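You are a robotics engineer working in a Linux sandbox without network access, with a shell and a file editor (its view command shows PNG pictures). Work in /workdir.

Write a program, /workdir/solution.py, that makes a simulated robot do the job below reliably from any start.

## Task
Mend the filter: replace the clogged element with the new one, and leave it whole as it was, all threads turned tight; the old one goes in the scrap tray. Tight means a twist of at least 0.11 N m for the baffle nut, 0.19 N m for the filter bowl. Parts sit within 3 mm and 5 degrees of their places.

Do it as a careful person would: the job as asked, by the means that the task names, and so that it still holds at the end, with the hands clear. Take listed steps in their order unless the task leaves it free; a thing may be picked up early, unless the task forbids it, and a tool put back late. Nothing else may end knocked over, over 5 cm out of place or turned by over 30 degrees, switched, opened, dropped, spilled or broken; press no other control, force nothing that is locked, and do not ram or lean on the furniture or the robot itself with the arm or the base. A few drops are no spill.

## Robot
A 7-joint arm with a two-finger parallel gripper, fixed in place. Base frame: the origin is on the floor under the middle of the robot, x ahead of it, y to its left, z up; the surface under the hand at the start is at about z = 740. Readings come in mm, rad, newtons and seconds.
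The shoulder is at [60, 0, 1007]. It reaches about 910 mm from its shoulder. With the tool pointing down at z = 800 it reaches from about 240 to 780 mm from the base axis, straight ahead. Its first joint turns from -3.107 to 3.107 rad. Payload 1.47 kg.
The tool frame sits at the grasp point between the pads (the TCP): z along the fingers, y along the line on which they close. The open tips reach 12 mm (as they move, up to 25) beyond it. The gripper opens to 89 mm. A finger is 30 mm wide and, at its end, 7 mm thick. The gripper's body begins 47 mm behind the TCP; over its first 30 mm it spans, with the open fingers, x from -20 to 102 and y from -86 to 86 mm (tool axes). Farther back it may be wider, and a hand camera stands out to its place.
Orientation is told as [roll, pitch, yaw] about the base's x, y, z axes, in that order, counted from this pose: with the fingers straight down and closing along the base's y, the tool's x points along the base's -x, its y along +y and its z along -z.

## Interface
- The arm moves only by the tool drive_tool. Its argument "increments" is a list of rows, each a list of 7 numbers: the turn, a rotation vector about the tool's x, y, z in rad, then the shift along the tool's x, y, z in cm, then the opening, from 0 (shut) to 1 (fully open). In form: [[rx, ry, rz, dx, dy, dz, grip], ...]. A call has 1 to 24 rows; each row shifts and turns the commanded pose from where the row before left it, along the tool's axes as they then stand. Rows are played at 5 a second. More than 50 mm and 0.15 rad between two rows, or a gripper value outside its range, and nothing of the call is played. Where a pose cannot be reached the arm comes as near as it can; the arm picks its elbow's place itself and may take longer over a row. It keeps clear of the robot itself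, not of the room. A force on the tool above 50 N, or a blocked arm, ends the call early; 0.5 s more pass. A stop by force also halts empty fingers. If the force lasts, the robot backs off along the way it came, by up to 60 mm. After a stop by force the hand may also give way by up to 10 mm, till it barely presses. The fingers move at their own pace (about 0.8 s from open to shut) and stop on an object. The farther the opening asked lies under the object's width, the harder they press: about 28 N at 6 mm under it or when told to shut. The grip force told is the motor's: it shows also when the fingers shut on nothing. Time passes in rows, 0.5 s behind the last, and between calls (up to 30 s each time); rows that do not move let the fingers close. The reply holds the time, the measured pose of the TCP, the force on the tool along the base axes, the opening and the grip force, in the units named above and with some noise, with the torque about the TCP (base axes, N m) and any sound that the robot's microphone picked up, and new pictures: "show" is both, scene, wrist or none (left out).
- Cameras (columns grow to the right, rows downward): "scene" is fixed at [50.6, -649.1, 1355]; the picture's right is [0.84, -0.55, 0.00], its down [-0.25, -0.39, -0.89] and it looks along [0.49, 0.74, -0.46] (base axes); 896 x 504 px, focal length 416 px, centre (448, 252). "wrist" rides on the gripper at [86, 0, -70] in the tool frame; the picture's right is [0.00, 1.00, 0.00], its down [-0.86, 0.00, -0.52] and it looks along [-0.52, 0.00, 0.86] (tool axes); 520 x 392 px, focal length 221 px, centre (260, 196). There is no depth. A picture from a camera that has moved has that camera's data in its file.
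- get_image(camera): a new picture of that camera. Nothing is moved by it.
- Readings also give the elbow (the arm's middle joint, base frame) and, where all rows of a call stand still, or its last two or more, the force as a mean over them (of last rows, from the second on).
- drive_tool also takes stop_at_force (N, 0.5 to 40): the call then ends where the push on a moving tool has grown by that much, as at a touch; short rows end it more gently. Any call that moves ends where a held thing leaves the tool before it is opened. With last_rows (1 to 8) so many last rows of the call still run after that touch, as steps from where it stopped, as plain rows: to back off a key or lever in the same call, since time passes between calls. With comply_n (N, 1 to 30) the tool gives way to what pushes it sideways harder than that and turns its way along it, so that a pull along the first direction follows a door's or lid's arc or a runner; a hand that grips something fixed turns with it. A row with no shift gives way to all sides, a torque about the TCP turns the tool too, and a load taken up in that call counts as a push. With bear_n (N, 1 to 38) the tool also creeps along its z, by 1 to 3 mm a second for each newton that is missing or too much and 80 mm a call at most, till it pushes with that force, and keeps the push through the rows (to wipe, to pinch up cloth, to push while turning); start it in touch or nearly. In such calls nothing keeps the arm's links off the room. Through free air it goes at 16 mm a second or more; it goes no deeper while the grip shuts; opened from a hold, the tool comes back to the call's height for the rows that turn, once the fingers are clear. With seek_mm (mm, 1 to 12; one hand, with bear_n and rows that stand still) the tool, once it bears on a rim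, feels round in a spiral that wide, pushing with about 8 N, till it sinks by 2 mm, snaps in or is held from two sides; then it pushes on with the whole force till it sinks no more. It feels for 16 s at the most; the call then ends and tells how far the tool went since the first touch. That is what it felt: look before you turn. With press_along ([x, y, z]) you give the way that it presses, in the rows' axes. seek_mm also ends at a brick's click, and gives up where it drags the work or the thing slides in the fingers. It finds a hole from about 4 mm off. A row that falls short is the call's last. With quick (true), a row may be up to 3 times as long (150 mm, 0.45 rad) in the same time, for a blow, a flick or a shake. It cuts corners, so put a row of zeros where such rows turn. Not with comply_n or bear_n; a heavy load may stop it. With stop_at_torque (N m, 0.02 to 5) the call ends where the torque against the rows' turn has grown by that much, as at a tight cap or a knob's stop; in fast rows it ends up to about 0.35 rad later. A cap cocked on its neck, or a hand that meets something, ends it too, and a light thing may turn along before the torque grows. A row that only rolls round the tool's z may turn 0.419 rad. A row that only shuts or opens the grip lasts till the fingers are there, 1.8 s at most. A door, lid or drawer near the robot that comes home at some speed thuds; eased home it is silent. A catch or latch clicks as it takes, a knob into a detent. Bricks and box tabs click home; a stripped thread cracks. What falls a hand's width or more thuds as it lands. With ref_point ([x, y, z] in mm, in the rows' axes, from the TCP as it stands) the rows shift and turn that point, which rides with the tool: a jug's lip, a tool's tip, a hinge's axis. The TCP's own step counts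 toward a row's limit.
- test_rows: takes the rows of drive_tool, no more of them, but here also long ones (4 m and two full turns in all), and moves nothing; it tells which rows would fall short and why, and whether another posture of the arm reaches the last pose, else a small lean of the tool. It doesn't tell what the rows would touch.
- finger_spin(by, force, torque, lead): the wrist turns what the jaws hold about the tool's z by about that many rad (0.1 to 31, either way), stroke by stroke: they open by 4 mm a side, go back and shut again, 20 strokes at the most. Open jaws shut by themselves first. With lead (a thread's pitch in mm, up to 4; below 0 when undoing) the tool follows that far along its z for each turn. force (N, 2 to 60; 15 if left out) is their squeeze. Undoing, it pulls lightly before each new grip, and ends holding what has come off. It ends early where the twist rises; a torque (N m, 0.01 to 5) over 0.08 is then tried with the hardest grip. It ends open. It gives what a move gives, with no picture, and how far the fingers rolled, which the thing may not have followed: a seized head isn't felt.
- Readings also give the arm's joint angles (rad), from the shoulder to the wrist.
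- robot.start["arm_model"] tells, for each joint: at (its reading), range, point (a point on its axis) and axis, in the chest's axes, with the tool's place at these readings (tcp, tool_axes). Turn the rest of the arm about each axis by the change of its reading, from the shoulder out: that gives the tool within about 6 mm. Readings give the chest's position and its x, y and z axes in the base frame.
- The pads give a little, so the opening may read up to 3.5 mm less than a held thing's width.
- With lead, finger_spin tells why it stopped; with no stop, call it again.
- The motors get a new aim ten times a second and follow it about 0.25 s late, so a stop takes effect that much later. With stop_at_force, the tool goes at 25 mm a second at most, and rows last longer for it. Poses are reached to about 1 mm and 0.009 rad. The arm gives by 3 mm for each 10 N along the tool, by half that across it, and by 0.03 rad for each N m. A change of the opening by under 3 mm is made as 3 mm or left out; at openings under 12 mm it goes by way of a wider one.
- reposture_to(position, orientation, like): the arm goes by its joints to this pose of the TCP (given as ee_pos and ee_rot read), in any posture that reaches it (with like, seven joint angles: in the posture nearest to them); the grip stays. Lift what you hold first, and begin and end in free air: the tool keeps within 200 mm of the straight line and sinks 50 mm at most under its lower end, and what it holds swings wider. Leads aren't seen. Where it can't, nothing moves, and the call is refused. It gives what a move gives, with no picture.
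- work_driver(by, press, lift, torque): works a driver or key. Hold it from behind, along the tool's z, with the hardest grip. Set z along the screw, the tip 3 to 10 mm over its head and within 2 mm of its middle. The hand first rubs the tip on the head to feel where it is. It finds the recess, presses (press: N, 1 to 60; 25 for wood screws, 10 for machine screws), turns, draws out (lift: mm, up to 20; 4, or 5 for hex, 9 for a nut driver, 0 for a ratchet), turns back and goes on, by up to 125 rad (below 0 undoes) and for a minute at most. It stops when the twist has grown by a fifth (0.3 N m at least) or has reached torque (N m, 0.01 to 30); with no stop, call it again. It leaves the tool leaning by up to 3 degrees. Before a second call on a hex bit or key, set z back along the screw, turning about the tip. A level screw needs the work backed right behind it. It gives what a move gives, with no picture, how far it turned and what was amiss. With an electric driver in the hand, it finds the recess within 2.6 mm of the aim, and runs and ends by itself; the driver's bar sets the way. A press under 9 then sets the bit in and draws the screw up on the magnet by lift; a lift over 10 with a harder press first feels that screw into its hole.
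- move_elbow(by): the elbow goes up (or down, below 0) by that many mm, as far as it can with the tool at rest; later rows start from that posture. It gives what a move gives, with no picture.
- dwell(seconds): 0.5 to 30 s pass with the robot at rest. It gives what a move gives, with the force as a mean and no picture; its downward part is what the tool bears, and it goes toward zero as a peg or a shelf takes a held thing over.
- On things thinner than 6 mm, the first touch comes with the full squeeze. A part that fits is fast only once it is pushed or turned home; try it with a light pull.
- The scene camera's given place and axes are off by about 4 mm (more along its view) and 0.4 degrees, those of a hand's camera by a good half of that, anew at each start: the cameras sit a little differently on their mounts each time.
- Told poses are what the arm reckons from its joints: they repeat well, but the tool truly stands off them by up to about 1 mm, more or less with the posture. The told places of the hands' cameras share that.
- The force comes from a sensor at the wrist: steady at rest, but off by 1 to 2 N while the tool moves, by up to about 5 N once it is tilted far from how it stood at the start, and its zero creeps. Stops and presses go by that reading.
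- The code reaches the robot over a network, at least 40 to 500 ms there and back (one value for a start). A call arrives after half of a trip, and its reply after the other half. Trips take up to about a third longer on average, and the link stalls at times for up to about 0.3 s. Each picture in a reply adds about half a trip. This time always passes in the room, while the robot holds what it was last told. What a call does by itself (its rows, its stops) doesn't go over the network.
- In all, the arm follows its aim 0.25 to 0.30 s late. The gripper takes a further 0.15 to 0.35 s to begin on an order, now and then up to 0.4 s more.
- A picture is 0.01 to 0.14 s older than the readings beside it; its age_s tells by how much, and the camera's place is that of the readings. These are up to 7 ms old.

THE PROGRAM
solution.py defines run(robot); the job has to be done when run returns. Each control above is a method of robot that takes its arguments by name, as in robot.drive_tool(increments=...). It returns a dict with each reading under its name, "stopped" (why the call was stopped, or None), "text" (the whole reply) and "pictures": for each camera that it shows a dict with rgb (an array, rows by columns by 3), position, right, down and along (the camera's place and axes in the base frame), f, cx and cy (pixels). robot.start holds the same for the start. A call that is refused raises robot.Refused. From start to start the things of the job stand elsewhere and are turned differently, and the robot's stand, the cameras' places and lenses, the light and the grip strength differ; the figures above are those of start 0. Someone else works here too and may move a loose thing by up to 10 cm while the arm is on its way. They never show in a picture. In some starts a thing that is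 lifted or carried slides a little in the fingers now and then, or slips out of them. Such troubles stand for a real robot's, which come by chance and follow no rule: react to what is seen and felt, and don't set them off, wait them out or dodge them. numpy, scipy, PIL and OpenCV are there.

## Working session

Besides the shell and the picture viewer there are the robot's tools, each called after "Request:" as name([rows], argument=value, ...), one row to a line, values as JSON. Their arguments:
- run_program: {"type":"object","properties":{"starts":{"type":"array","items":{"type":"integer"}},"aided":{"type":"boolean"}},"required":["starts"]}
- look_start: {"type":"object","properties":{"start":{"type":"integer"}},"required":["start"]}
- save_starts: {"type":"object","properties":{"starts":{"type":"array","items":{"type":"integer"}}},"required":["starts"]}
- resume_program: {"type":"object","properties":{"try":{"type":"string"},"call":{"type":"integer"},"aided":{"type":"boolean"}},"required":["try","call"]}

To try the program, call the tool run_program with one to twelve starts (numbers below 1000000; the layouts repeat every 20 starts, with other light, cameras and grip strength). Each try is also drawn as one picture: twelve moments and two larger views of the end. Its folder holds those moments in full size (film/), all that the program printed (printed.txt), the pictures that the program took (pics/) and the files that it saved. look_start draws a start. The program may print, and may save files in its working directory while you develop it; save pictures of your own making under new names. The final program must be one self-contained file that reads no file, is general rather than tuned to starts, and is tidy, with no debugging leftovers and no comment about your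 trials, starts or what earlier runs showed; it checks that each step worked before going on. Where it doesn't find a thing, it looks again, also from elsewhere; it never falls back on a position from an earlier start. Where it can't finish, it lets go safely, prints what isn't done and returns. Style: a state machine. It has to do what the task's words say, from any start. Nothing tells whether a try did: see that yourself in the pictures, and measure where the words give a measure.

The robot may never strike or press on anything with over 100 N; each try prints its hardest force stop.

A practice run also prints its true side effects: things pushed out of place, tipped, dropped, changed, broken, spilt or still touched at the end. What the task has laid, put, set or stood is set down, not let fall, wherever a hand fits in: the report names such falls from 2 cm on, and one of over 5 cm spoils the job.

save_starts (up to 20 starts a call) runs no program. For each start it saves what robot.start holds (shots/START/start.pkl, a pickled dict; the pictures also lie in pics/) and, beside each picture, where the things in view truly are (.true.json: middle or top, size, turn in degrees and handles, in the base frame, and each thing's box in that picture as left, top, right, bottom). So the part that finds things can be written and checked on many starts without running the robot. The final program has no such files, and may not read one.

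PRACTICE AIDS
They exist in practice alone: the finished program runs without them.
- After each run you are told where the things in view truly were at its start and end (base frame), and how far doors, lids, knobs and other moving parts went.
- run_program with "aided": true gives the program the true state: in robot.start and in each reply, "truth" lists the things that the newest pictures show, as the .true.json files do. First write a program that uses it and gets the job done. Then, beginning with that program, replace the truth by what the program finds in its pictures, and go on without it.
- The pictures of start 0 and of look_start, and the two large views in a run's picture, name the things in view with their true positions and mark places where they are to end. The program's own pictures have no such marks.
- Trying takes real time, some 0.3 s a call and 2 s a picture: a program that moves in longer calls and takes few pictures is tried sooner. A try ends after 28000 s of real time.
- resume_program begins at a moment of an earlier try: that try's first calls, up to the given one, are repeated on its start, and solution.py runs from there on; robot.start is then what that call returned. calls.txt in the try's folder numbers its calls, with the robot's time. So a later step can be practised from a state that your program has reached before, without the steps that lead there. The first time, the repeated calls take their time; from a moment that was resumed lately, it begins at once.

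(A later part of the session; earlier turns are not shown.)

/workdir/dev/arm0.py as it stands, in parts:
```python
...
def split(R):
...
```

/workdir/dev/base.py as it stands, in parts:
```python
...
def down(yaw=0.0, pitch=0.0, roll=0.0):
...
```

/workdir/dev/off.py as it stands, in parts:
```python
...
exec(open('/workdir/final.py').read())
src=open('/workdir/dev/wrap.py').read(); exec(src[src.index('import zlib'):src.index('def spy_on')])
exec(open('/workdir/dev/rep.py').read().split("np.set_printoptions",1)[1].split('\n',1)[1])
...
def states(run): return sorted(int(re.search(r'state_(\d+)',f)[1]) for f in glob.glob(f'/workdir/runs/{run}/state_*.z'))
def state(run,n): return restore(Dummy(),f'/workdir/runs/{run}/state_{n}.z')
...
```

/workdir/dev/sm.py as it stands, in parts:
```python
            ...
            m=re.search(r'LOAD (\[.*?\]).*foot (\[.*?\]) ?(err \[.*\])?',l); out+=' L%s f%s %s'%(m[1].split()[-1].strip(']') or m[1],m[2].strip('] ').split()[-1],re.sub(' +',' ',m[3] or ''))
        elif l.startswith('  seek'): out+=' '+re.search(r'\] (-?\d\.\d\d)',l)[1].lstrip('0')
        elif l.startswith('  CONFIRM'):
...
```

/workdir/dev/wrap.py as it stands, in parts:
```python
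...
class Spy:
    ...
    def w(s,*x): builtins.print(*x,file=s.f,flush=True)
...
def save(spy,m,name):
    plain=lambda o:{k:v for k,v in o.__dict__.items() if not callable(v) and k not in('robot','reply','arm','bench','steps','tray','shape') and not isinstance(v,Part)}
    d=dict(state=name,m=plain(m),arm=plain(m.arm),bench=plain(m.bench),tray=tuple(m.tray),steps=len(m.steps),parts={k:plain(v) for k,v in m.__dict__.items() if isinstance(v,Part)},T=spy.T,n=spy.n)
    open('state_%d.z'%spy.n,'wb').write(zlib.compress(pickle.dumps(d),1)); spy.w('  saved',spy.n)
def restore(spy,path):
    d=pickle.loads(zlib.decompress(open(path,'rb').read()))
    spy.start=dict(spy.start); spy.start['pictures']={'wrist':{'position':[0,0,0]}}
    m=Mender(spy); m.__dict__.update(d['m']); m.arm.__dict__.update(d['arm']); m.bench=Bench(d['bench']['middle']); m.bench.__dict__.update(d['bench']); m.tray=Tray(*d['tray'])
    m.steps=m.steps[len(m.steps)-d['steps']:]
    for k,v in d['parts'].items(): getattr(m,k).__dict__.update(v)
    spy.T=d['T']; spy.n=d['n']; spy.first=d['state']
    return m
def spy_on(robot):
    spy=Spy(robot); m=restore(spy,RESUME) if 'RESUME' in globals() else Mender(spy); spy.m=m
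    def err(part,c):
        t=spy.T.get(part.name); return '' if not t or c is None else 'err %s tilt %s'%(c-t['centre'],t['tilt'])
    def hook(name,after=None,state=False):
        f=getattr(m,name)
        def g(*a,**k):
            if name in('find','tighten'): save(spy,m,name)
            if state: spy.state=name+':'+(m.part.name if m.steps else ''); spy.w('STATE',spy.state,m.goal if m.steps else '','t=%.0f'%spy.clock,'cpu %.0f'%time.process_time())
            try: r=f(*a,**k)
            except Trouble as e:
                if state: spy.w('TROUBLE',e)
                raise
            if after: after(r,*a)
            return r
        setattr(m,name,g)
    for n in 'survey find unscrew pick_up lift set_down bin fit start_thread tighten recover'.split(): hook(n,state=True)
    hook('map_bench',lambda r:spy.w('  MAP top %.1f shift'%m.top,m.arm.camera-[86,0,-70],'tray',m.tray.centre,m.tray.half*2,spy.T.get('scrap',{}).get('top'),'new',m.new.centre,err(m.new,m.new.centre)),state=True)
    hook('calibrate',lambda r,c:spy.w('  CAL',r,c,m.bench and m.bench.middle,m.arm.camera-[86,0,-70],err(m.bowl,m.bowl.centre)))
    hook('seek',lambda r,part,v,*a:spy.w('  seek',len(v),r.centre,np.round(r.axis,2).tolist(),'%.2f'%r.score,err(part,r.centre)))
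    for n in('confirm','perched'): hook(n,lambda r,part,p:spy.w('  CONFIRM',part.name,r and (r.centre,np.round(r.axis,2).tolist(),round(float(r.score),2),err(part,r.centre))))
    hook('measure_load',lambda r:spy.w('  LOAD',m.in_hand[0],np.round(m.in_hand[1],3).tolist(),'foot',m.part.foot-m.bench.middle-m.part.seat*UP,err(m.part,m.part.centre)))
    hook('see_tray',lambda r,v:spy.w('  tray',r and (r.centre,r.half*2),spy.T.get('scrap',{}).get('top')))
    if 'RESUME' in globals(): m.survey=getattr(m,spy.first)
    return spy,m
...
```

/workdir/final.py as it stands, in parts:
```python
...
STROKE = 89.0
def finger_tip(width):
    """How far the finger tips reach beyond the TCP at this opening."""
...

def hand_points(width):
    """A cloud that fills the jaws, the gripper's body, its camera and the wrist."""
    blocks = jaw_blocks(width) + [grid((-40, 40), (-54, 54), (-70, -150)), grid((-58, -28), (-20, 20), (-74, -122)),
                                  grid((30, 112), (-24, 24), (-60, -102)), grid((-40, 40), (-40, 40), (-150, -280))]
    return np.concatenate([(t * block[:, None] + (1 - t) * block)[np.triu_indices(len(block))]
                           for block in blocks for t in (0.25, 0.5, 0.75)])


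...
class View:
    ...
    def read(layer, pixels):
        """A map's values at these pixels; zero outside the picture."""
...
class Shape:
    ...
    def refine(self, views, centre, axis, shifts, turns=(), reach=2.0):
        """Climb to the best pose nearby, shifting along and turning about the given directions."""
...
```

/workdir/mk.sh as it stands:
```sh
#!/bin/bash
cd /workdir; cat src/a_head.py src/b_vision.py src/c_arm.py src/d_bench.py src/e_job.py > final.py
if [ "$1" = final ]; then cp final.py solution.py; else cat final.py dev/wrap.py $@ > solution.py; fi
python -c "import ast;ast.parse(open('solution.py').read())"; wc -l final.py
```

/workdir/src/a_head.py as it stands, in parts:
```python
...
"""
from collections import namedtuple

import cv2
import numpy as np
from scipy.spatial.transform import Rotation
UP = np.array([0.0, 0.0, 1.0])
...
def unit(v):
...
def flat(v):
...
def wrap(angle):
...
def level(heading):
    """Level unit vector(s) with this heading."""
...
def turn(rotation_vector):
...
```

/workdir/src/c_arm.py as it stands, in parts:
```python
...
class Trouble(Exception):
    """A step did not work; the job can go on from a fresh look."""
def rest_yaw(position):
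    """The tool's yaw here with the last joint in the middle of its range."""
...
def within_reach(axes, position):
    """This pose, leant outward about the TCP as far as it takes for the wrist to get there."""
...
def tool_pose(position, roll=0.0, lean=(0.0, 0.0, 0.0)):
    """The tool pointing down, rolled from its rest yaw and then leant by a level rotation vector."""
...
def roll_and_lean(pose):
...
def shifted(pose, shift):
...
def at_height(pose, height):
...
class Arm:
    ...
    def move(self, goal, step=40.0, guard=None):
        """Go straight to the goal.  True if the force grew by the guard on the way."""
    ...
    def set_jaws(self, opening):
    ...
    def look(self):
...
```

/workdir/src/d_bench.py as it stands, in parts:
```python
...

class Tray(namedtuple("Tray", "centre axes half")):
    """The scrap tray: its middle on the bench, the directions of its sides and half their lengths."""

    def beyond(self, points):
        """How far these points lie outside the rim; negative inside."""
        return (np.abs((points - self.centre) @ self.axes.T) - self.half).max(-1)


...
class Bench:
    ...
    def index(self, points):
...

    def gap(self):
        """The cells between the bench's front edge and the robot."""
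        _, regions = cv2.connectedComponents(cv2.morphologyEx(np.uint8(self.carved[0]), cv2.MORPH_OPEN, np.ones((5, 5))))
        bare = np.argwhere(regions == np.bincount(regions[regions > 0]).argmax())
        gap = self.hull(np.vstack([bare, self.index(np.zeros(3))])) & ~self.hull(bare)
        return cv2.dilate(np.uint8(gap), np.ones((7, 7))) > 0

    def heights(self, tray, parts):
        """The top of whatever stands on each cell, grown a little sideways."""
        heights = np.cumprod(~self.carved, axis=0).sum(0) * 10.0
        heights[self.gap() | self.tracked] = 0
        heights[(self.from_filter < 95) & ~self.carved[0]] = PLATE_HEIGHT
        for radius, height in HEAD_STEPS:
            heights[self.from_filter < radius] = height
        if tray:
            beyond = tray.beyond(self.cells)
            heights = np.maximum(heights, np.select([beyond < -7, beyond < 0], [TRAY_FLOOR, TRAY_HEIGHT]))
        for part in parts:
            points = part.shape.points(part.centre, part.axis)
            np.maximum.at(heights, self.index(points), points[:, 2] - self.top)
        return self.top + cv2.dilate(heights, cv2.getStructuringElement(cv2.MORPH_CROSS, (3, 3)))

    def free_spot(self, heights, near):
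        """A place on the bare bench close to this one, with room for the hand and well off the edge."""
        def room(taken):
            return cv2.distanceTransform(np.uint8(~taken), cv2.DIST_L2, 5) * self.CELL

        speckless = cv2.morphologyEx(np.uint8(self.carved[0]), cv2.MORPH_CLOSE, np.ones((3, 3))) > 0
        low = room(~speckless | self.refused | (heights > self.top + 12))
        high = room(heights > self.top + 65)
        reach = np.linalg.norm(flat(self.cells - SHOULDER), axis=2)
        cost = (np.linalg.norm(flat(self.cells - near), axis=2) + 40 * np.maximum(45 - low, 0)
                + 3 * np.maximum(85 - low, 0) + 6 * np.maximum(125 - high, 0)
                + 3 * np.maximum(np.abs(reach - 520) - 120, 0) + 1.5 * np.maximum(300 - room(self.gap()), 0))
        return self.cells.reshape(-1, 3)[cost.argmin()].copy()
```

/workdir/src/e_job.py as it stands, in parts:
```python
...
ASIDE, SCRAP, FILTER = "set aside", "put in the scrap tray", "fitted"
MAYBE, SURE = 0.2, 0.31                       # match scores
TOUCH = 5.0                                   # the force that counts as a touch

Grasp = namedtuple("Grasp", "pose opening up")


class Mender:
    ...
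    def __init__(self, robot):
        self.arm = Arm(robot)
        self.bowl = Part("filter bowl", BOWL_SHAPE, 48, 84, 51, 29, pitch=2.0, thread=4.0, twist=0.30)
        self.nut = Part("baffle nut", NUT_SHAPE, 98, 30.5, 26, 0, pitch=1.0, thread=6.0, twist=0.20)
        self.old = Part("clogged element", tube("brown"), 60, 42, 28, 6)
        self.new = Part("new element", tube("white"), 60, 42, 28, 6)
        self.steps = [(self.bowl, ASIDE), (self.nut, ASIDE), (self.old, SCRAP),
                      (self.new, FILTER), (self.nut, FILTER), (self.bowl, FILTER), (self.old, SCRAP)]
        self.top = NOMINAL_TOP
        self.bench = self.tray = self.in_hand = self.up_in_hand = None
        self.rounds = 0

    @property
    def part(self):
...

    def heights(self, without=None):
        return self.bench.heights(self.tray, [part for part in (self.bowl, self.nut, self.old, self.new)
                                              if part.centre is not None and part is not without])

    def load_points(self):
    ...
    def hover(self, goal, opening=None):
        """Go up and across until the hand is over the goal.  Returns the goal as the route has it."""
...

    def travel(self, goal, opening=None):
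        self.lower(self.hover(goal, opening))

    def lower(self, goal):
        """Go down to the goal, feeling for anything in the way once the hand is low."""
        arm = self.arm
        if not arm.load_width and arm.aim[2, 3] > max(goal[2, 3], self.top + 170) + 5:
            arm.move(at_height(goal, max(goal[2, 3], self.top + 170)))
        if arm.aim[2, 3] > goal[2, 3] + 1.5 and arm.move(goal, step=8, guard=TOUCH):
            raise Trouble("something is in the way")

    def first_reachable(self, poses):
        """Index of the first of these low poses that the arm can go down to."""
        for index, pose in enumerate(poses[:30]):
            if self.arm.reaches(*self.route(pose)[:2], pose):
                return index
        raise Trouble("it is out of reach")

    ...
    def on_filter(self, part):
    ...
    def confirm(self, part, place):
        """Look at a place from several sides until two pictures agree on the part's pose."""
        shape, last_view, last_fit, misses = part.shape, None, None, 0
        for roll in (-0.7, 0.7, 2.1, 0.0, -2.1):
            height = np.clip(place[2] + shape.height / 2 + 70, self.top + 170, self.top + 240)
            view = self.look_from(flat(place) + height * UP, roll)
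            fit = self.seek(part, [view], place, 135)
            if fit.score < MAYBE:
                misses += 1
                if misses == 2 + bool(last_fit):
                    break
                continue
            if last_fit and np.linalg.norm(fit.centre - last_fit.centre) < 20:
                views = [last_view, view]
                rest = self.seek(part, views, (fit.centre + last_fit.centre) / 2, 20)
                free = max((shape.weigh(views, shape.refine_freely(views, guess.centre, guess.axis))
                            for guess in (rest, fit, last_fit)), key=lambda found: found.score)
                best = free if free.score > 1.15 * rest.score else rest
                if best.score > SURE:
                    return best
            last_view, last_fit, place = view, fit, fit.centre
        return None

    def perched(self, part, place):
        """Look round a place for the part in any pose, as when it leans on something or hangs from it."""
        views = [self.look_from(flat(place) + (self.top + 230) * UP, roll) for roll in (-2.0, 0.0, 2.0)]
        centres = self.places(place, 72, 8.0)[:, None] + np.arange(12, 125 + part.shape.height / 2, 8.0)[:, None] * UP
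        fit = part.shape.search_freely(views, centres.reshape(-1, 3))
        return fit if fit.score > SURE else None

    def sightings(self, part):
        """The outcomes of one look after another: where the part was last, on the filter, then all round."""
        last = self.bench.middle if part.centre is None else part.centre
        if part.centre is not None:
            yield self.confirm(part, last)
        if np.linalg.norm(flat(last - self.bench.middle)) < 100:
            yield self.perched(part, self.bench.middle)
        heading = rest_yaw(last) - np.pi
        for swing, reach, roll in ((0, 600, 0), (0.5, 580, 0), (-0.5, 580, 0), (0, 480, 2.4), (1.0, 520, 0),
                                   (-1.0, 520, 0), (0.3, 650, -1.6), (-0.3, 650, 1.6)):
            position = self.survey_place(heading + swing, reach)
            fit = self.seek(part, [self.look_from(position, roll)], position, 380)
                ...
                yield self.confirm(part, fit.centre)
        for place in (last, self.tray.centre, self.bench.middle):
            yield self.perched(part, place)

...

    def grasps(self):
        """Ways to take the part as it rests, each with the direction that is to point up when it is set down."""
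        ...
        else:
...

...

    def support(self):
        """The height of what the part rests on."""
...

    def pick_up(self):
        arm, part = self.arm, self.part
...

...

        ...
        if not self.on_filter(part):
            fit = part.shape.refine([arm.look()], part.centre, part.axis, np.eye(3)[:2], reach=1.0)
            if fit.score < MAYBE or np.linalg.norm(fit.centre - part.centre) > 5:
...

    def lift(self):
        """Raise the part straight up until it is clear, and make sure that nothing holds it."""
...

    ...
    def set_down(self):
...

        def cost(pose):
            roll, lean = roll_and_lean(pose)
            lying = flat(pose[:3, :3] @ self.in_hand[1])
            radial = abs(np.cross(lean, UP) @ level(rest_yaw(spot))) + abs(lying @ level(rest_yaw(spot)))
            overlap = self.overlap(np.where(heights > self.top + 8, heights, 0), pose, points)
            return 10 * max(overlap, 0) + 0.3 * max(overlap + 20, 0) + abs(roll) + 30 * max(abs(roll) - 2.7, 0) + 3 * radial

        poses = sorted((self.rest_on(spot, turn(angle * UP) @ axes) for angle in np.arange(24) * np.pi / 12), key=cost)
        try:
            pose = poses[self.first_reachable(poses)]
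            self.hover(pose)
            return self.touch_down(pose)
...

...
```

```bash
cd /workdir && cat > dev/ed.py <<'E'
import glob
def where(a):
    fs=[f for f in sorted(glob.glob('/workdir/src/*.py')) if a in open(f).read()]
    assert len(fs)==1,(a,fs); s=open(fs[0]).read(); assert s.count(a)==1,(a,s.count(a)); return fs[0],s
def sub(a,b,new):
    f,s=where(a); i=s.index(a); j=s.index(b,i); open(f,'w').write(s[:i]+new+s[j:])
def rep(a,b):
    f,s=where(a); open(f,'w').write(s.replace(a,b))
E
cd dev; python - <<'E'
from ed import *
rep('''class Tray(namedtuple(''','''class Grip(namedtuple("Grip", "pose width up price")):
    """A way to take a part.  up: the direction that is to point up when it is set down; price: how poor it is."""

    def likeness(self, other):
        y, z = (self.pose[:3, 1:3] * other.pose[:3, 1:3]).sum(0)
        apart = np.linalg.norm(self.pose[:3, 3] - other.pose[:3, 3])
        return np.exp(-(apart / 10) ** 2 - 20 * (1 - abs(y)) - 30 * (1 - z))


def jaws_at(point, y, z, width, depth):
    """The pose that closes along y, with the finger tips this deep past a point."""
    return within_reach(np.column_stack([np.cross(y, z), y, z]), point - (finger_tip(width) - depth) * z)


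def standing_grips(part):
    return [Grip(tool_pose(part.grip_point, roll), part.width, part.axis, 0) for roll in np.linspace(-2.6, 2.6, 21)]


def bearings(axis):
    """The level direction in which an axis points; all round if it points straight down."""
    return [unit(flat(axis))] if axis[2] > -0.95 else level(np.arange(16) * np.pi / 8)


def righting_grips(part, floor):
    """Grips across a fallen part by a hand that leans toward its top, and so can give it up to a quarter turn."""
    width = 2 * part.shape.radius
    for axis in [part.axis] if part.pitch or part.axis[2] > 0.3 else [part.axis, -part.axis]:
        point, tilt = part.centre + part.hold * axis, np.arccos(np.clip(axis[2], 0, 1))
        for end, (side, most_before, most_after) in product(bearings(axis), ((1, 0.55, 1.03), (-1, 1.03, 0.55))):
            for lean in min(tilt, most_before), max(tilt - most_after, 0):
                height = max(point[2], floor + 2 + 15 * (np.cos(lean) + np.sin(lean)))
                pose = jaws_at(flat(point) + height * UP, side * np.cross(end, UP),
                               -np.cos(lean) * UP - np.sin(lean) * end, width, 15)
                yield Grip(pose, width, np.cos(tilt) * UP + np.sin(tilt) * end, 0)


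def shifting_grips(part):
    """Grips of a fallen part, across it or by its ends, that only serve to lay it down somewhere else."""
    axis, girth, length = part.axis, 2 * part.shape.radius, part.shape.height
    up = unit(UP - axis[2] * axis) if abs(axis[2]) < 0.8 else UP
    ways = [(np.cross(end, UP), -UP, girth, length * axis) for end in bearings(axis)]
    if length < STROKE - 20 and abs(axis[2]) < 0.5:
        ways.append((axis, -up, length, girth * np.cross(axis, up)))
    for (y, z, width, span), side, offset, slant, depth in product(ways, (-1, 1), (0, -1, 1),
                                                                   (0, -0.25, 0.25, -0.5, 0.5), (12, 5)):
        about = turn(slant * axis)
        pose = jaws_at(part.centre + offset * span / 3, about @ y * side, about @ z, width, depth)
        yield Grip(pose, width, about @ up, 14 + 2 * abs(offset) + 10 * abs(slant) - depth / 2)


class Tray(namedtuple(''')
rep("from collections import namedtuple\n","from collections import namedtuple\nfrom functools import lru_cache\nfrom itertools import product\n")
rep("def hand_points(width):","@lru_cache\ndef hand_points(width):")
rep('''    def heights(self, tray, parts):
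        """The top of whatever stands on each cell, grown a little sideways."""
''','''    def heights(self, tray, parts, slope):
        """The top of whatever stands on each cell, grown a little sideways.  Unknown things rise by this slope."""
''')
rep('''        heights[self.gap() | self.tracked] = 0
''','''        heights[self.gap() | self.tracked] = 0
        heights = np.minimum(heights, slope * self.room(heights == 0))
''')
rep('''    def gap(self):''','''    def room(self, taken):
        """How far each cell is from the nearest of these."""
        return cv2.distanceTransform(np.uint8(~taken), cv2.DIST_L2, 5) * self.CELL

    def gap(self):''')
sub("        def room(taken):\n            return","        speckless","")
rep("low = room(","low = self.room("); rep("high = room(","high = self.room("); rep("300 - room(","300 - self.room(")
rep('''    def heights(self, without=None):
        return self.bench.heights(self.tray, [part for part in (self.bowl, self.nut, self.old, self.new)
                                              if part.centre is not None and part is not without])
''','''    def heights(self, without=None, slope=100.0):
        parts = [part for part in (self.bowl, self.nut, self.old, self.new) if part.centre is not None]
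        return self.bench.heights(self.tray, [part for part in parts if part is not without], slope)
''')
rep('''
Grasp = namedtuple("Grasp", "pose opening up")
''','')
rep("        self.rounds = 0\n\n    @property","        self.rounds, self.tried = 0, []\n\n    @property")
sub("    def travel(self","    def first_reachable",'''    def travel(self, goal, opening=None):
        """Go to the goal, or as near over it as is clear, feeling the way once the hand is low."""
        arm = self.arm
        goal = self.hover(goal, opening)
        if not arm.load_width and arm.aim[2, 3] > max(goal[2, 3], self.top + 170) + 5:
            arm.move(at_height(goal, max(goal[2, 3], self.top + 170)))
        self.lower(goal)

    def lower(self, goal):
        if self.arm.aim[2, 3] > goal[2, 3] + 1.5 and self.arm.move(goal, step=8, guard=TOUCH):
            raise Trouble("something is in the way")

''')
rep("shape, last_view, last_fit, misses = part.shape, None, None, 0","shape, last_view, last_fit, misses, agreed = part.shape, None, None, 0, []")
rep('''                best = free if free.score > 1.15 * rest.score else rest
                if best.score > SURE:
                    return best
            last_view, last_fit, place = view, fit, fit.centre
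        return None
''','''                agreed.append(free if free.score > 1.15 * rest.score else rest)
                if agreed[-1].score > SURE:
                    break
            last_view, last_fit, place = view, fit, fit.centre
        return max((fit for fit in agreed if fit.score > MAYBE), key=lambda fit: fit.score, default=None)
''')
rep('''        return fit if fit.score > SURE else None
''','''        return fit if fit.score > MAYBE else None
''')
sub('''        """The outcomes of one look''',"        heading = rest_yaw(last)",'''        """The outcomes of one look after another: where the part was last, all round, then on the tray and filter."""
        last = self.bench.middle if part.centre is None else part.centre
        yield self.confirm(part, last)
        yield self.perched(part, last)
''')
rep("for place in (last, self.tray.centre, self.bench.middle):","for place in self.tray.centre, self.bench.middle:")
sub("    def grasps(self):","    def support(self)","")
sub("    def pick_up(self):","    def lift(self)",'''    def choose_grip(self):
        """The grip and opening that keep the hand clearest of things, unlike any that has been tried before."""
        part = self.part
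        grips = standing_grips(part) if part.upright else list(shifting_grips(part))
        if not part.upright and self.goal != SCRAP:
            grips += righting_grips(part, self.support())
        likely, at_worst = self.heights(part, slope=1.5), self.heights(part)

        def cost(grip, spare):
            points = hand_points(grip.width + spare)
            overlap, roll = self.overlap(likely, grip.pose, points), abs(roll_and_lean(grip.pose)[0])
            askew = abs(grip.pose[:3, 1] @ part.axis)
            return (10 * max(overlap, 0) + 0.3 * max(overlap + 12, 0)
                    + 0.1 * max(self.overlap(at_worst, grip.pose, points), 0)
                    + roll + 30 * max(roll - 2.7, 0) + 150 * min(askew, 1 - askew) + grip.price - 0.3 * spare
                    + 150 * sum(grip.likeness(other) for other in self.tried))

        choices = sorted(product(grips, (19, 9)), key=lambda choice: cost(*choice))
        grip, spare = choices[self.first_reachable([grip.pose for grip, _ in choices])]
        self.tried.append(grip)
        return grip, grip.width + spare

    def pick_up(self):
        arm, part = self.arm, self.part
        grip, opening = self.choose_grip()
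        pose = grip.pose
        away = unit(UP - pose[2, 1] * pose[:3, 1])
        self.travel(shifted(pose, 40 * away), opening)
        self.lower(shifted(pose, 40 * away))
        if not self.on_filter(part):
            view = arm.look()
            fit = part.shape.refine([view], part.centre, part.axis, np.eye(3)[:2], reach=1.0)
            if fit.score < 0.7 * MAYBE or np.linalg.norm(fit.centre - part.centre) > 5:
                raise Trouble("it is no longer where it was")
            pose, part.centre = shifted(pose, fit.centre - part.centre), fit.centre
        self.lower(shifted(pose, 8 * away))
        if arm.move(pose, step=2, guard=TOUCH):
            if arm.pose[2, 3] > pose[2, 3] + 5:
                raise Trouble("the fingers met something")
            arm.move(shifted(arm.aim, 1.5 * away))
        arm.set_jaws(0.0)
        if not part.width / 2 < arm.width < max(grip.width, 2 * part.shape.radius) + 3:
            raise Trouble("the grip missed it")
        axes, pads = arm.pose[:3, :3], np.array([1, 0, 1])
        by_ends = abs(part.axis @ axes[:, 1]) > 0.7
        self.in_hand = (part.centre - arm.pose[:3, 3]) @ axes * pads, unit(part.axis @ axes * abs(pads - by_ends))
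        self.up_in_hand, arm.load_width = unit(grip.up @ axes * pads), arm.width
        return self.lift

''')
rep('''            view = arm.look()
            fit = part.shape.refine([view], part.centre''','''            fit = part.shape.refine([arm.look()], part.centre''')
sub("        def cost(pose):\n            roll, lean","        poses = sorted((self.rest_on",'''        def cost(pose):
            """Low if the hand is clear, leans or the part lies across the arm, and there is room beyond its top."""
            roll, lean = roll_and_lean(pose)
            lying = flat(pose[:3, :3] @ self.in_hand[1])
            radial = abs(np.cross(lean, UP) @ level(rest_yaw(spot))) + abs(lying @ level(rest_yaw(spot)))
            beyond = heights[bench.index(spot + np.outer(np.arange(0, 220, 5), lying))].max() - self.top
            overlap = self.overlap(np.where(heights > self.top + 8, heights, 0), pose, points)
            return (10 * max(overlap, 0) + 0.3 * max(overlap + 20, 0) + abs(roll) + 30 * max(abs(roll) - 2.7, 0)
                    + 3 * radial + 0.2 * beyond)

''')
E
cd ..; python - <<'E'
s=open('dev/wrap.py').read()
s=s.replace("    hook('see_tray'","    hook('choose_grip',lambda r:spy.w('  GRIP',r[0].pose[:3,3],'z',np.round(r[0].pose[:3,2],2).tolist(),'y',np.round(r[0].pose[:3,1],2).tolist(),'open',r[1],'price',r[0].price))\n    hook('see_tray'")
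s=s.replace("    m.steps=m.steps[len","    m.tried=[Grip(*g) for g in d.get('tried',[])]\n    m.steps=m.steps[len").replace("'tray','shape')","'tray','shape','tried')").replace("d=dict(state=name,","d=dict(tried=[tuple(g) for g in m.tried],state=name,")
open('dev/wrap.py','w').write(s)
s=open('dev/sm.py').read()
s=s.replace("        elif l.startswith('  seek')","        elif l.startswith('  GRIP'): out+=' G%s/o%s'%(l.split()[-1],l.split()[-3])\n        elif l.startswith('  seek')")
open('dev/sm.py','w').write(s)
E
./mk.sh; cd dev; python - <<'E'
from off import *
for run,k in(('027_start15',4),('027_start12',12),('027_start16',3)):
    ns=states(run); m=state(run,ns[k]); part=m.part; m.first_reachable=lambda p:0
    print(run,ns[k],part.name,part.centre,part.axis)
    for i in range(5):
        t=time.time(); g,o=m.choose_grip()
        print('  ',g.pose[:3,3],'z',g.pose[:3,2],'y',g.pose[:3,1],'up',g.up,o,g.price,'ov %.0f %.0f'%tuple(m.overlap(m.heights(part,s),g.pose,hand_points(o)) for s in(1.5,100)),'%.1fs'%(time.time()-t))
E
```

```text
1267 final.py
027_start15 145 filter bowl [550.09  44.96 766.45] [-0.14  0.99 -0.01]
   [550.09  44.96 776.76] z [ 0.  0. -1.] y [-0.99 -0.14 -0.  ] up [-0.    0.01  1.  ] 71.0 8.0 ov -18 -18 0.2s
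   [554.62  11.93 777.06] z [ 0.  0. -1.] y [-0.99 -0.14 -0.  ] up [-0.    0.01  1.  ] 71.0 10.0 ov -18 -18 0.1s
   [545.57  77.98 776.45] z [ 0.  0. -1.] y [-0.99 -0.14 -0.  ] up [-0.    0.01  1.  ] 71.0 10.0 ov -18 -18 0.1s
   [541.87  43.81 781.64] z [ 0.47  0.07 -0.88] y [-0.87 -0.12 -0.48] up [-0.48 -0.06  0.88] 71.0 16.5 ov -5 -5 0.1s
   [546.4   10.79 781.94] z [ 0.47  0.07 -0.88] y [-0.87 -0.12 -0.48] up [-0.48 -0.06  0.88] 71.0 18.5 ov -5 -5 0.1s
027_start12 238 new element [687.87 204.49 754.54] [0.07 1.   0.  ]
   [673.85 205.42 773.03] z [ 0.25 -0.02 -0.97] y [0.07 1.   0.  ] up [-0.25  0.02  0.97] 57.0 16.0 ov -7 51 0.2s
   [669.43 205.71 771.29] z [ 0.48 -0.03 -0.88] y [-0.07 -1.   -0.  ] up [-0.48  0.03  0.88] 57.0 18.5 ov -5 113 0.2s
   [678.56 205.1  773.63] z [ 0.  0. -1.] y [0.07 1.   0.  ] up [-0. -0.  1.] 57.0 13.5 ov -4 143 0.2s
   [677.58 192.48 771.9 ] z [ 0.48 -0.03 -0.88] y [ 0.88 -0.06  0.48] up [-0.48  0.03  0.88] 37.0 18.5 ov 10 149 0.2s
   [672.78 205.49 765.15] z [ 0.48 -0.03 -0.88] y [-0.07 -1.   -0.  ] up [-0.48  0.03  0.88] 57.0 15.0 ov 2 139 0.2s
027_start16 178 filter bowl [665.56 488.51 784.4 ] [-0.82 -0.31 -0.48]
   [665.56 488.51 794.7 ] z [ 0.22  0.17 -0.96] y [ 0.36 -0.93 -0.09] up [-0.45 -0.17  0.87] 71.0 8.0 ov -3 -3 0.2s
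   [692.83 498.85 810.84] z [ 0.31  0.25 -0.92] y [ 0.37 -0.92 -0.12] up [-0.45 -0.17  0.87] 71.0 10.0 ov -13 -4 0.2s
   [639.83 474.76 785.15] z [-0.01  0.27 -0.96] y [ 0.47 -0.85 -0.24] up [-0.35 -0.4   0.85] 71.0 16.0 ov -4 -4 0.2s
   [667.1  485.09 801.29] z [ 0.08  0.34 -0.94] y [ 0.5  -0.83 -0.25] up [-0.35 -0.4   0.85] 71.0 14.0 ov -1 -1 0.2s
   [636.55 485.29 783.94] z [ 0.4  -0.16 -0.9 ] y [-0.   -0.98  0.18] up [-0.57  0.3   0.77] 71.0 18.5 ov -14 -14 0.2s
```

```bash
cd /workdir && ./mk.sh dev/inj_near.py
```

```text
1267 final.py
```

Request:
run_program(starts=[11,12,15,16], aided=true)

```text
start 11: the program ran to its end; ended at 1523 s after 821 calls; force stops 0; side effects: none; picture: runs/028_start11/film.png
truly, at the start (base frame, mm): new element middle [584.0, 129.0, 759.0], turned 125.0 degrees; baffle nut middle [550.0, 300.0, 846.0], turned -90.0 degrees; filter bowl middle [550.0, 300.0, 838.0], turned -90.0 degrees; clogged element middle [550.0, 300.0, 819.0], turned -90.0 degrees; scrap top [545.0, 500.0, 744.0], turned -90.0 degrees
truly, at the end (base frame, mm): new element middle [550.0, 300.0, 819.0], turned 13.0 degrees; baffle nut middle [486.0, 308.0, 748.0], turned 180.0 degrees; filter bowl middle [403.0, 472.0, 790.0], turned 22.0 degrees; clogged element middle [546.0, 500.0, 763.0], turned 174.0 degrees; scrap top [545.0, 500.0, 744.0], turned -90.0 degrees; leaflet middle [754.0, 229.0, 873.0], turned -95.0 degrees; scrap tray middle [545.0, 500.0, 755.0], turned -90.0 degrees
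filter bowl: it slipped out of the fingers
clogged element: it slipped out of the fingers
baffle nut: it slipped out of the fingers
baffle nut: something is in the way
baffle nut: it is no longer where it was
baffle nut: it is out of reach
baffle nut: it is out of reach
baffle nut: it is out of reach
baffle nut: it is out of reach
baffle nut: it is out of reach
baffle nut: it is out of reach
baffle nut: it is out of reach
baffle nut: it is out of reach
baffle nut: it is out of reach
Stopped, as the baffle nut could not be handled. Not done: baffle nut fitted; filter bowl fitted; clogged element put in the scrap tray.

start 12: the program ran to its end; ended at 1267 s after 432 calls; force stops 0; side effects: none; picture: runs/028_start12/film.png
truly, at the start (base frame, mm): new element middle [626.0, 86.0, 759.0], turned 58.0 degrees; baffle nut middle [550.0, 150.0, 846.0], turned -90.0 degrees; filter bowl middle [550.0, 150.0, 838.0], turned -90.0 degrees; clogged element middle [550.0, 150.0, 819.0], turned -90.0 degrees; scrap top [545.0, 350.0, 744.0], turned -90.0 degrees; gripper finger middle [550.0, -198.0, 770.0], turned -90.0 degrees; knurled nut middle [625.0, -195.0, 755.0], turned -90.0 degrees
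truly, at the end (base frame, mm): new element middle [549.0, 352.0, 763.0], turned -11.0 degrees; baffle nut middle [445.0, -97.0, 748.0], turned 8.0 degrees; filter bowl middle [564.0, -1.0, 790.0], turned -12.0 degrees; clogged element middle [468.0, 494.0, 754.0], turned 45.0 degrees; scrap top [545.0, 350.0, 744.0], turned -90.0 degrees; scrap tray middle [545.0, 350.0, 755.0], turned -90.0 degrees; lens cap middle [470.0, 770.0, 747.0], turned -90.0 degrees
clogged element: it met something on the way down
clogged element: it met something on the way down
clogged element: it met something on the way down
clogged element: it met something on the way down
clogged element: it met something on the way down
clogged element: it met something on the way down
clogged element: it met something on the way down
clogged element: it met something on the way down
clogged element: it met something on the way down
Stopped, as the clogged element could not be handled. Not done: clogged element put in the scrap tray; new element fitted; baffle nut fitted; filter bowl fitted.

start 15: the program ran to its end; ended at 968 s after 373 calls; force stops 0; side effects: none; picture: runs/028_start15/film.png
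truly, at the start (base frame, mm): new element middle [449.0, -15.0, 759.0], turned -55.0 degrees; baffle nut middle [550.0, 200.0, 846.0], turned -90.0 degrees; filter bowl middle [550.0, 200.0, 838.0], turned -90.0 degrees; clogged element middle [550.0, 200.0, 819.0], turned -90.0 degrees; scrap top [545.0, 400.0, 744.0], turned -90.0 degrees; scrap tray middle [545.0, 400.0, 755.0], turned -90.0 degrees
truly, at the end (base frame, mm): new element middle [449.0, -15.0, 759.0], turned -55.0 degrees; baffle nut middle [644.0, 390.0, 748.0], turned 36.0 degrees; filter bowl middle [554.0, 45.0, 790.0], turned -38.0 degrees; clogged element middle [550.0, 200.0, 819.0], turned -91.0 degrees; scrap top [545.0, 400.0, 744.0], turned -90.0 degrees; scrap tray middle [545.0, 400.0, 755.0], turned -90.0 degrees; leaflet middle [779.0, 67.0, 873.0], turned -91.0 degrees
Stopped, as the baffle nut could not be handled. Not done: baffle nut set aside; clogged element put in the scrap tray; new element fitted; baffle nut fitted; filter bowl fitted.

start 16: the program ran to its end; ended at 1092 s after 381 calls; force stops 0; side effects: none; picture: runs/028_start16/film.png
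truly, at the start (base frame, mm): new element middle [521.0, 320.0, 759.0], turned 154.0 degrees; baffle nut middle [650.0, 250.0, 846.0], turned -90.0 degrees; filter bowl middle [650.0, 250.0, 838.0], turned -90.0 degrees; clogged element middle [650.0, 250.0, 819.0], turned -90.0 degrees; scrap top [645.0, 450.0, 744.0], turned -90.0 degrees
truly, at the end (base frame, mm): new element middle [890.0, -184.0, 754.0], turned 83.0 degrees; baffle nut middle [506.0, 426.0, 748.0], turned -115.0 degrees; filter bowl middle [624.0, 94.0, 790.0], turned 142.0 degrees; clogged element middle [644.0, 460.0, 763.0], turned 136.0 degrees; scrap top [646.0, 458.0, 744.0], turned -90.0 degrees; leaflet middle [871.0, 300.0, 873.0], turned -74.0 degrees; scrap tray middle [646.0, 458.0, 755.0], turned -90.0 degrees
filter bowl: it slipped out of the fingers
Stopped, as the new element was not found. Not done: new element fitted; baffle nut fitted; filter bowl fitted; clogged element put in the scrap tray.
```

```bash
cd /workdir; python dev/sm.py 028_start11 028_start12 028_start15 028_start16 | sed -e 's/it has come off its thread and is still /off/; s/!!injected | recover//; s/the twist at the wrist rose to the torqu/twist/' | cut -c1-300
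```

```text
===== 028_start11
 | survey CAL True [545.9 305.5 838. ] [550.9 299.2 742.8] [-1.6 1.3 -0.6] err [ 0.9 -0.8 2.8] tilt 0 | map_bench .62 MAP top 741.1 shift [-1.6  1.3  1.1] tray [546.8
find:filter@74 .42 .42 .41 C(551,299,839) err [ 0.9 -1. 0.9] | unscrew S-12.235 S-3.665"off" | lift !!it slipped out of the fingers | recover
find:filter@193 .39 .37 .37 C(551,299,843) err [ 1.2 -1. 0.6] | unscrew S-9.617"off" | lift | set_down !!DROP at [15.   4.3  0. ] 
find:filter@288 .06 .05 CNone CNone .31 .20 .18 .23 .21 .15 .31 .25 C(626,435,767)[0.06, -1.0, -0.01] err [ 1.6 -1.6 1.1] tilt 91 | pick_up G18.5/o61.0 | lift | set_down
find:filter@410 .35 .33 .32 C(427,384,767)[-0.74, 0.67, -0.01] err [ 1.4 -0.6 1.1] tilt 91 | pick_up G0/o71.0 | lift | set_down
find:filter@454 .52 .49 .50 C(426,385,791) err [ 1.1 -0.4 1.1]
find:baffle@466 .76 .91 .74 C(551,299,848) err [ 0.9 -1.1 2.1] | unscrew S-15.882 S-12.566 S-9.425"off" | lift | set_down !!DROP at [25.6 -1.5  0. ] 
find:baffle@684 .76 .80 .76 C(625,268,750)[0.0, 0.0, -1.0] err [ 0.9 -1.3 1.6] tilt 180 | pick_up G16.0/o55.0 | lift | set_down
find:baffle@752 .83 .89 .85 C(501,160,750)[0.0, 0.0, -1.0] err [ 0.6 -0.5 1.6] tilt 180 | pick_up G0/o55.0 | lift | set_down
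find:baffle@788 .79 .88 .81 C(490,127,750)[0.0, 0.0, -1.0] err [ 1.1 -1.4 1.6] tilt 180 | pick_up G0/o55.0 | lift | set_down
find:baffle@827 .57 .36 .44 C(490,137,756)[0.53, -0.78, -0.34] err [ 0.4 -1.2 1. ] tilt 110 | pick_up G0/o55.0 | lift | set_down
find:baffle@860 1.03 1.02 1.01 C(477,138,750) err [ 0.9 -0.5 1.6]
find:clogged@875 .50 .50 .49 C(551,299,820) err [ 0.7 -0.9 1.4] | pick_up G0/o47 | lift | bin !!DROP at [-24.5 -21.    0. ] 
find:clogged@908 .77 .74 .75 C(486,242,760) err [ 1. -0.8 1.1] tilt 180 | pick_up G0/o47 | lift | bin !!it slipped out of the fingers | recover
find:clogged@939 .70 .75 .71 C(388,308,760) err [ 1.3 -0.8 1.1] | pick_up G0/o47 | lift | bin
find:clogged@978 .67 .72 .49 C(547,499,764)[-0.01, 0.02, 1.0] err [ 0.9 -0.6 1.1]
find:new@990 .71 .72 .72 C(585,128,760) err [ 1.2 -1.1 1.1] | pick_up G0/o47 | lift | fit !!DROP at [5.9 2.4 0. ] 
find:new@1040 .54 .45 .46 C(551,299,821) err [ 0.9 -0.6 2.4]
find:baffle@1049 1.02 1.09 1.02 C(477,139,750) err [ 0.8 -0.4 1.6] | pick_up G0/o45 | lift | fit !!DROP at [-49.4  12.    0. ] 
find:baffle@1085 .09 .11 CNone CNone .94 1.00 1.06 1.03 C(344,309,750) err [ 1.6 -0.3 1.6] | pick_up G0/o45 | lift | fit !!DROP at [12.  23.2  0. ] 
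find:baffle@1160 .10 .07 CNone CNone .89 .73 .76 .75 C(657,439,750) err [ 0.8 -1.4 1.6] | pick_up G0/o45 | lift !!it slipped out of the fingers | recover
find:baffle@1243 .78 .73 .75 C(657,443,750) err [ 0.7 -1.3 1.6] | pick_up G0/o35 !!something is in the way | recover
find:baffle@1278 .85 .84 .84 C(656,443,750) err [ 0.5 -1.2 1.6] | pick_up G0/o45 | lift | set_down !!DROP at [-6.6 -0.2  0. ] 
find:baffle@1332 .81 .73 .77 C(488,307,750)[0.0, 0.0, -1.0] err [ 1.5 -0.9 1.6] tilt 180 | pick_up G13.5/o55.0 !!it is no longer where it was | recover
find:baffle@1354 .79 .74 .76 C(488,307,750)[0.0, 0.0, -1.0] err [ 1.5 -1.1 1.6] tilt 180 | pick_up !!it is out of reach | recover
find:baffle@1370 .76 .74 .75 C(487,307,750)[0.0, 0.0, -1.0] err [ 1.4 -1.1 1.6] tilt 180 | pick_up !!it is out of reach | recover
find:baffle@1387 .78 .69 .72 C(488,307,750)[0.05, 0.03, -1.0] err [ 2. -1. 1.8] tilt 180 | pick_up !!it is out of reach | recover
find:baffle@1405 .79 .74 .76 C(488,307,750)[0.0, 0.0, -1.0] err [ 1.7 -1.1 1.6] tilt 180 | pick_up !!it is out of reach | recover
find:baffle@1423 .81 .75 .75 C(487,307,750)[0.0, 0.0, -1.0] err [ 1.4 -1.1 1.6] tilt 180 | pick_up !!it is out of reach | recover
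find:baffle@1441 .80 .74 .76 C(488,307,750)[0.0, 0.0, -1.0] err [ 1.5 -1. 1.6] tilt 180 | pick_up !!it is out of reach | recover
find:baffle@1458 .79 .71 .75 C(487,307,750)[0.0, 0.0, -1.0] err [ 1.4 -1. 1.6] tilt 180 | pick_up !!it is out of reach | recover
find:baffle@1476 .81 .71 .75 C(488,307,750)[0.0, 0.0, -1.0] err [ 1.7 -1.1 1.6] tilt 180 | pick_up !!it is out of reach | recover
find:baffle@1493 .81 .74 .76 C(488,307,750)[0.0, 0.0, -1.0] err [ 1.6 -0.9 1.6] tilt 180 | pick_up !!it is out of reach | recover
find:baffle@1510 .80 .69 .74 C(487,307,750)[0.0, 0.0, -1.0] err [ 1.4 -1. 1.6] tilt 180
END t=1523 cpu 149
===== 028_start12
 | survey CAL True [548. 152.6 838. ] [550.1 150.4 736.7] [ 3.  1.5 -0.3] err [ 0.1 0.4 -3.3] tilt 0 | map_bench .68 MAP top 740.5 shift [ 3.   1.5 -4.2] tray [545.4
find:filter@85 .47 .47 .47 C(550,150,838) err [-0. 0.3 0.5] | unscrew S-12.235 S-6.283"off" | lift | set_down !!DROP at [-13.1   6.    0. ] 
find:filter@229 .18 .09 CNone C(551,146,844)[0.04, -0.21, 0.98] err [0.3 0.8 0.5] tilt 12 | pick_up G0/o70 | lift | set_down
find:filter@304 .51 .58 .54 C(564,-0,790) err [0.4 1. 0.5]
find:baffle@315 .79 .97 .81 C(550,150,847) err [0.1 0.4 0.9] | unscrew S-15.9 S-12.566 S-9.425"off" | lift | set_down !!DROP at [ -7.9 -10.5   0. ] 
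find:baffle@546 .10 .13 CNone CNone .83 .48 .47 .47 C(458,-76,755)[-0.67, -0.67, -0.33] err [-0.1 0.7 0.4] tilt 110 | pick_up G0/o55.0 | lift | set_down
find:baffle@630 1.02 .99 .99 C(445,-96,749) err [0.1 0.5 1. ]
find:clogged@642 .50 .46 .54 C(550,151,820) err [0.5 0.8 0.8] | pick_up G0/o47 | lift | bin !!DROP at [20.2 36.4  0. ] 
find:clogged@681 .19 .25 .21 .23 .20 .22 .21 C(626,87,760) err [ -39. -247.3 5.5] tilt 90 | pick_up G0/o47 | lift | bin
find:clogged@751 .51 .42 .45 C(665,334,754)[-0.53, -0.85, 0.0] err [0.2 0.5 0.5] tilt 90 | pick_up G16.0/o57.0 | lift | bin L22.7 f-4.2 err [-1.1 -0. 0.3] !!it met something on the way down | recover | set_down
find:clogged@821 .46 .53 .49 C(468,499,754)[0.7, -0.71, 0.0] err [-0.1 -0. 0.5] tilt 90 | pick_up G8.0/o57.0 | lift | bin L11.4 f-3.8 err [-0.3 0.3 0.8] !!it met something on the way down | recover | set_down
find:clogged@873 .45 .57 .50 C(469,489,754)[-0.86, 0.51, 0.0] err [0.1 0.2 0.5] tilt 90 | pick_up G8.0/o47.0 | lift | bin L12.4 f-3.8 err [-0.8 -0.1 0.7] !!it met something on the way down | recover | set_down
find:clogged@925 .48 .60 .54 C(474,502,754)[-0.87, 0.5, 0.0] err [0.3 0.5 0.5] tilt 90 | pick_up G10.0/o47.0 | lift | bin L[12.7 -0.  12. ] f-3.9 err [-0.4 -0.2 0.7] !!it met something on the way down | recover | set_down
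find:clogged@980 .48 .60 .53 C(468,491,754)[-0.87, 0.49, 0.0] err [-0.2 0.7 0.5] tilt 90 | pick_up G13.5/o57.0 | lift | bin L18.1 f-3.1 err [-0.1 0.1 1.5] !!it met something on the way down | recover | set_down
find:clogged@1035 .47 .54 .50 C(474,500,754)[-0.71, 0.7, 0.0] err [-0. 0.5 0.5] tilt 90 | pick_up G16.0/o57.0 | lift | bin L20.1 f-3.7 err [-0.1 0.3 0.9] !!it met something on the way down | recover | set_down
find:clogged@1088 .43 .54 .47 C(462,483,754)[0.7, -0.71, 0.0] err [0.1 0.2 0.5] tilt 90 | pick_up G12.5/o57.0 | lift | bin L15.9 f-4. err [-0.5 0.1 0.5] !!it met something on the way down | recover | set_down
find:clogged@1140 .45 .60 .51 C(464,484,754)[0.87, -0.49, 0.0] err [0. 0.9 0.5] tilt 90 | pick_up G16.0/o47.0 | lift | bin L19.6 f-4.3 err [-1.1 0.7 0.3] !!it met something on the way down | recover | set_down
find:clogged@1194 .49 .55 .51 C(469,496,754)[-0.71, 0.71, 0.0] err [-0.6 1. 0.5] tilt 90 | pick_up G16.0/o47.0 | lift | bin L19.2 f-3. err [ 0.5 -0.4 1.6] !!it met something on the way down | recover | set_down
find:clogged@1250 .47 .53 .49 C(468,494,754)[-0.71, 0.71, 0.0] err [-0.4 0.5 0.5] tilt 90
END t=1267 cpu 61
===== 028_start15
 | survey CAL True [548.7 200.9 838. ] [549.9 199.8 738.7] [ 0.7 0.5 -0.3] err [-0.1 -0.2 -1.3] tilt 0 | map_bench .51 MAP top 740.7 shift [ 0.7  0.5 -2.3] tray [544.5
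find:filter@81 .39 .42 .40 C(550,200,839) err [0.1 0.1 1. ] | unscrew S-12.235 S-3.142"off" | lift | set_down !!DROP at [23.9 -5.5  0. ] 
find:filter@202 .22 .28 .24 .29 .25 .04 .12 C(617,281,767)[-0.1, -0.99, -0.01] err [-0.4 0.7 0.7] tilt 91 | pick_up G8.0/o71.0 | lift | set_down
find:filter@271 .38 .36 .35 C(553,45,767)[0.17, -0.99, -0.01] err [-0.3 -0.3 0.7] tilt 91 | pick_up G0/o71.0 | lift | set_down
find:filter@313 .48 .51 .49 C(554,45,791) err [ 0.2 -0.1 0.7]
find:baffle@323 .74 .84 .71 C(550,200,847) err [-0.1 -0.2 1.3] | unscrew S-15.882 S-15.708 S-6.283"off" | lift | set_down !!DROP at [10.   8.2  0. ] 
find:baffle@536 .10 .14 CNone CNone .09 .43 .25 .49 .29 C(763,336,762)[-0.24, 0.92, -0.31] err [-0.9 0.1 6.6] tilt 110 | pick_up G14.0/o26.0 | lift | set_down
find:baffle@618 .36 .55 .41 C(680,408,756)[-0.44, 0.83, -0.34] err [-0.4 -0.1 0.6] tilt 109 | pick_up G11.5/o36.0 | lift | set_down
find:baffle@648 .36 .55 .42 C(680,408,756)[-0.6, 0.73, -0.33] err [-0.5 -0.9 0.6] tilt 109 | pick_up G0/o55.0 | lift | set_down
find:baffle@687 .90 .71 .76 C(661,397,752)[0.11, 0.0, -0.99] err [ 0.3 -0.1 3.6] tilt 180 | pick_up G0/o55.0 | lift | set_down
find:baffle@721 .54 .53 .50 C(658,404,756)[-0.59, -0.73, -0.34] err [-0.5 -0.4 0.6] tilt 110 | pick_up G0/o55.0 | lift | set_down
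find:baffle@754 .96 .78 .86 C(643,387,749)[0.0, 0.0, -1.0] err [-0.6 0.1 1.2] tilt 180 | pick_up G0/o55.0 | lift | set_down
find:baffle@795 .89 .77 .82 C(639,390,749)[0.0, 0.0, -1.0] err [-0.1 0.6 1.2] tilt 180 | pick_up G0/o55.0 | lift | set_down
find:baffle@831 .84 .75 .78 C(652,377,749)[0.0, 0.0, -1.0] err [-0.4 0.4 1.2] tilt 180 | pick_up G0/o55.0 | lift | set_down
find:baffle@890 .85 .82 .81 C(642,395,749)[0.0, 0.0, -1.0] err [0.1 0.1 1.2] tilt 180 | pick_up G10.0/o55.0 | lift | set_down
find:baffle@922 .82 .80 .76 C(646,391,751)[0.09, 0.03, -1.0] err [0.8 0.7 3.2] tilt 180 | pick_up G10.5/o55.0 | lift | set_down
find:baffle@955 .86 .82 .82 C(644,390,749)[0.0, 0.0, -1.0] err [ 0.1 -0.3 1.2] tilt 180
END t=968 cpu 78
===== 028_start16
 | survey CAL True [651.7 250. 838. ] [650.2 250.5 740.6] [-2.1 -1.2 -0.4] err [0.2 0.5 0.6] tilt 0 | map_bench .67 MAP top 740.2 shift [-2.1 -1.2 -0. ] tray [644. 
find:filter@75 .43 .45 .44 C(650,251,838) err [-0.1 0.6 -0. ] | unscrew S-12.409 S-3.142"off" | lift | set_down !!DROP at [-8.6 30.2  0. ] 
find:filter@200 .40 .43 .41 C(547,338,766)[0.99, -0.16, -0.01] err [-0.6 0.7 0.2] tilt 91 | pick_up G10.0/o71.0 | lift !!it slipped out of the fingers | recover
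find:filter@237 .44 .45 .43 C(545,347,766)[0.98, -0.18, -0.01] err [-0.4 0.7 0.2] tilt 91 | pick_up G16.5/o71.0 | lift | set_down
find:filter@280 .40 .41 .38 C(626,95,766)[0.34, -0.94, -0.01] err [0.2 0.9 0.2] tilt 91 | pick_up G0/o71.0 | lift | set_down
find:filter@323 .52 .52 .51 C(625,95,790) err [0.7 0.7 0.2]
find:baffle@333 .83 .85 .77 C(650,251,847) err [-0.1 0.6 1.1] | unscrew S-15.708 S-12.392 S-12.566"off" | lift | set_down !!DROP at [ 0.8 14.3  0. ] 
find:baffle@565 .63 1.01 .79 C(668,355,749) err [-0.2 0.9 0.7] | pick_up G0/o45 | lift | set_down
find:baffle@612 .97 1.00 .94 C(505,427,749) err [-0.9 0.8 0.7]
find:clogged@622 .48 .42 .49 C(650,250,819) err [-0.2 0.1 0.1] | pick_up G0/o47 | lift | bin !!DROP at [-27.5  26.4   0. ] 
find:clogged@654 .74 .64 .71 C(553,352,759) err [-0.7 0.5 0.2] tilt 180 | pick_up G0/o47 | lift | bin
find:clogged@698 .58 .47 .45 C(644,460,764)[0.0, 0.01, 1.0] err [-0.1 0.5 0.7] tilt 180
find:new@715 .68 .76 .72 C(483,301,759) err [0.2 1. 0.2] | pick_up G0/o47 | lift | fit !!DROP at [11.1  4.5  0. ] 
find:new@753 .39 .46 .39 C(709,300,758)[-0.96, -0.02, 0.26] err [-0.4 0.5 0.2] tilt 74 | pick_up G16.0/o47.0 | lift | set_down
find:new@809 .59 .52 .55 C(558,353,754)[-0.88, 0.48, 0.0] err [-0.3 0.3 0.2] tilt 90 | pick_up G0/o47.0 | lift | set_down
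find:new@846 .65 .75 .70 C(550,351,759) err [-0.5 1.2 0.2] | pick_up G0/o47 | lift | fit !!DROP at [-21.8  33.7   0. ] 
find:new@882 .79 .70 .71 C(558,376,759) err [-0.3 1.1 0.2] tilt 180 | pick_up G0/o47 | lift | fit !!DROP at [  6.7 -11.7   0. ] 
find:new@918 .12 .11 CNone CNone .11 .26 .14 .14 CNone .21 .15 .19 CNone .07 .15 .22 .11 .23 .14 .16 CNone .18 .10 CNone CNone
END t=1092 cpu 72
```

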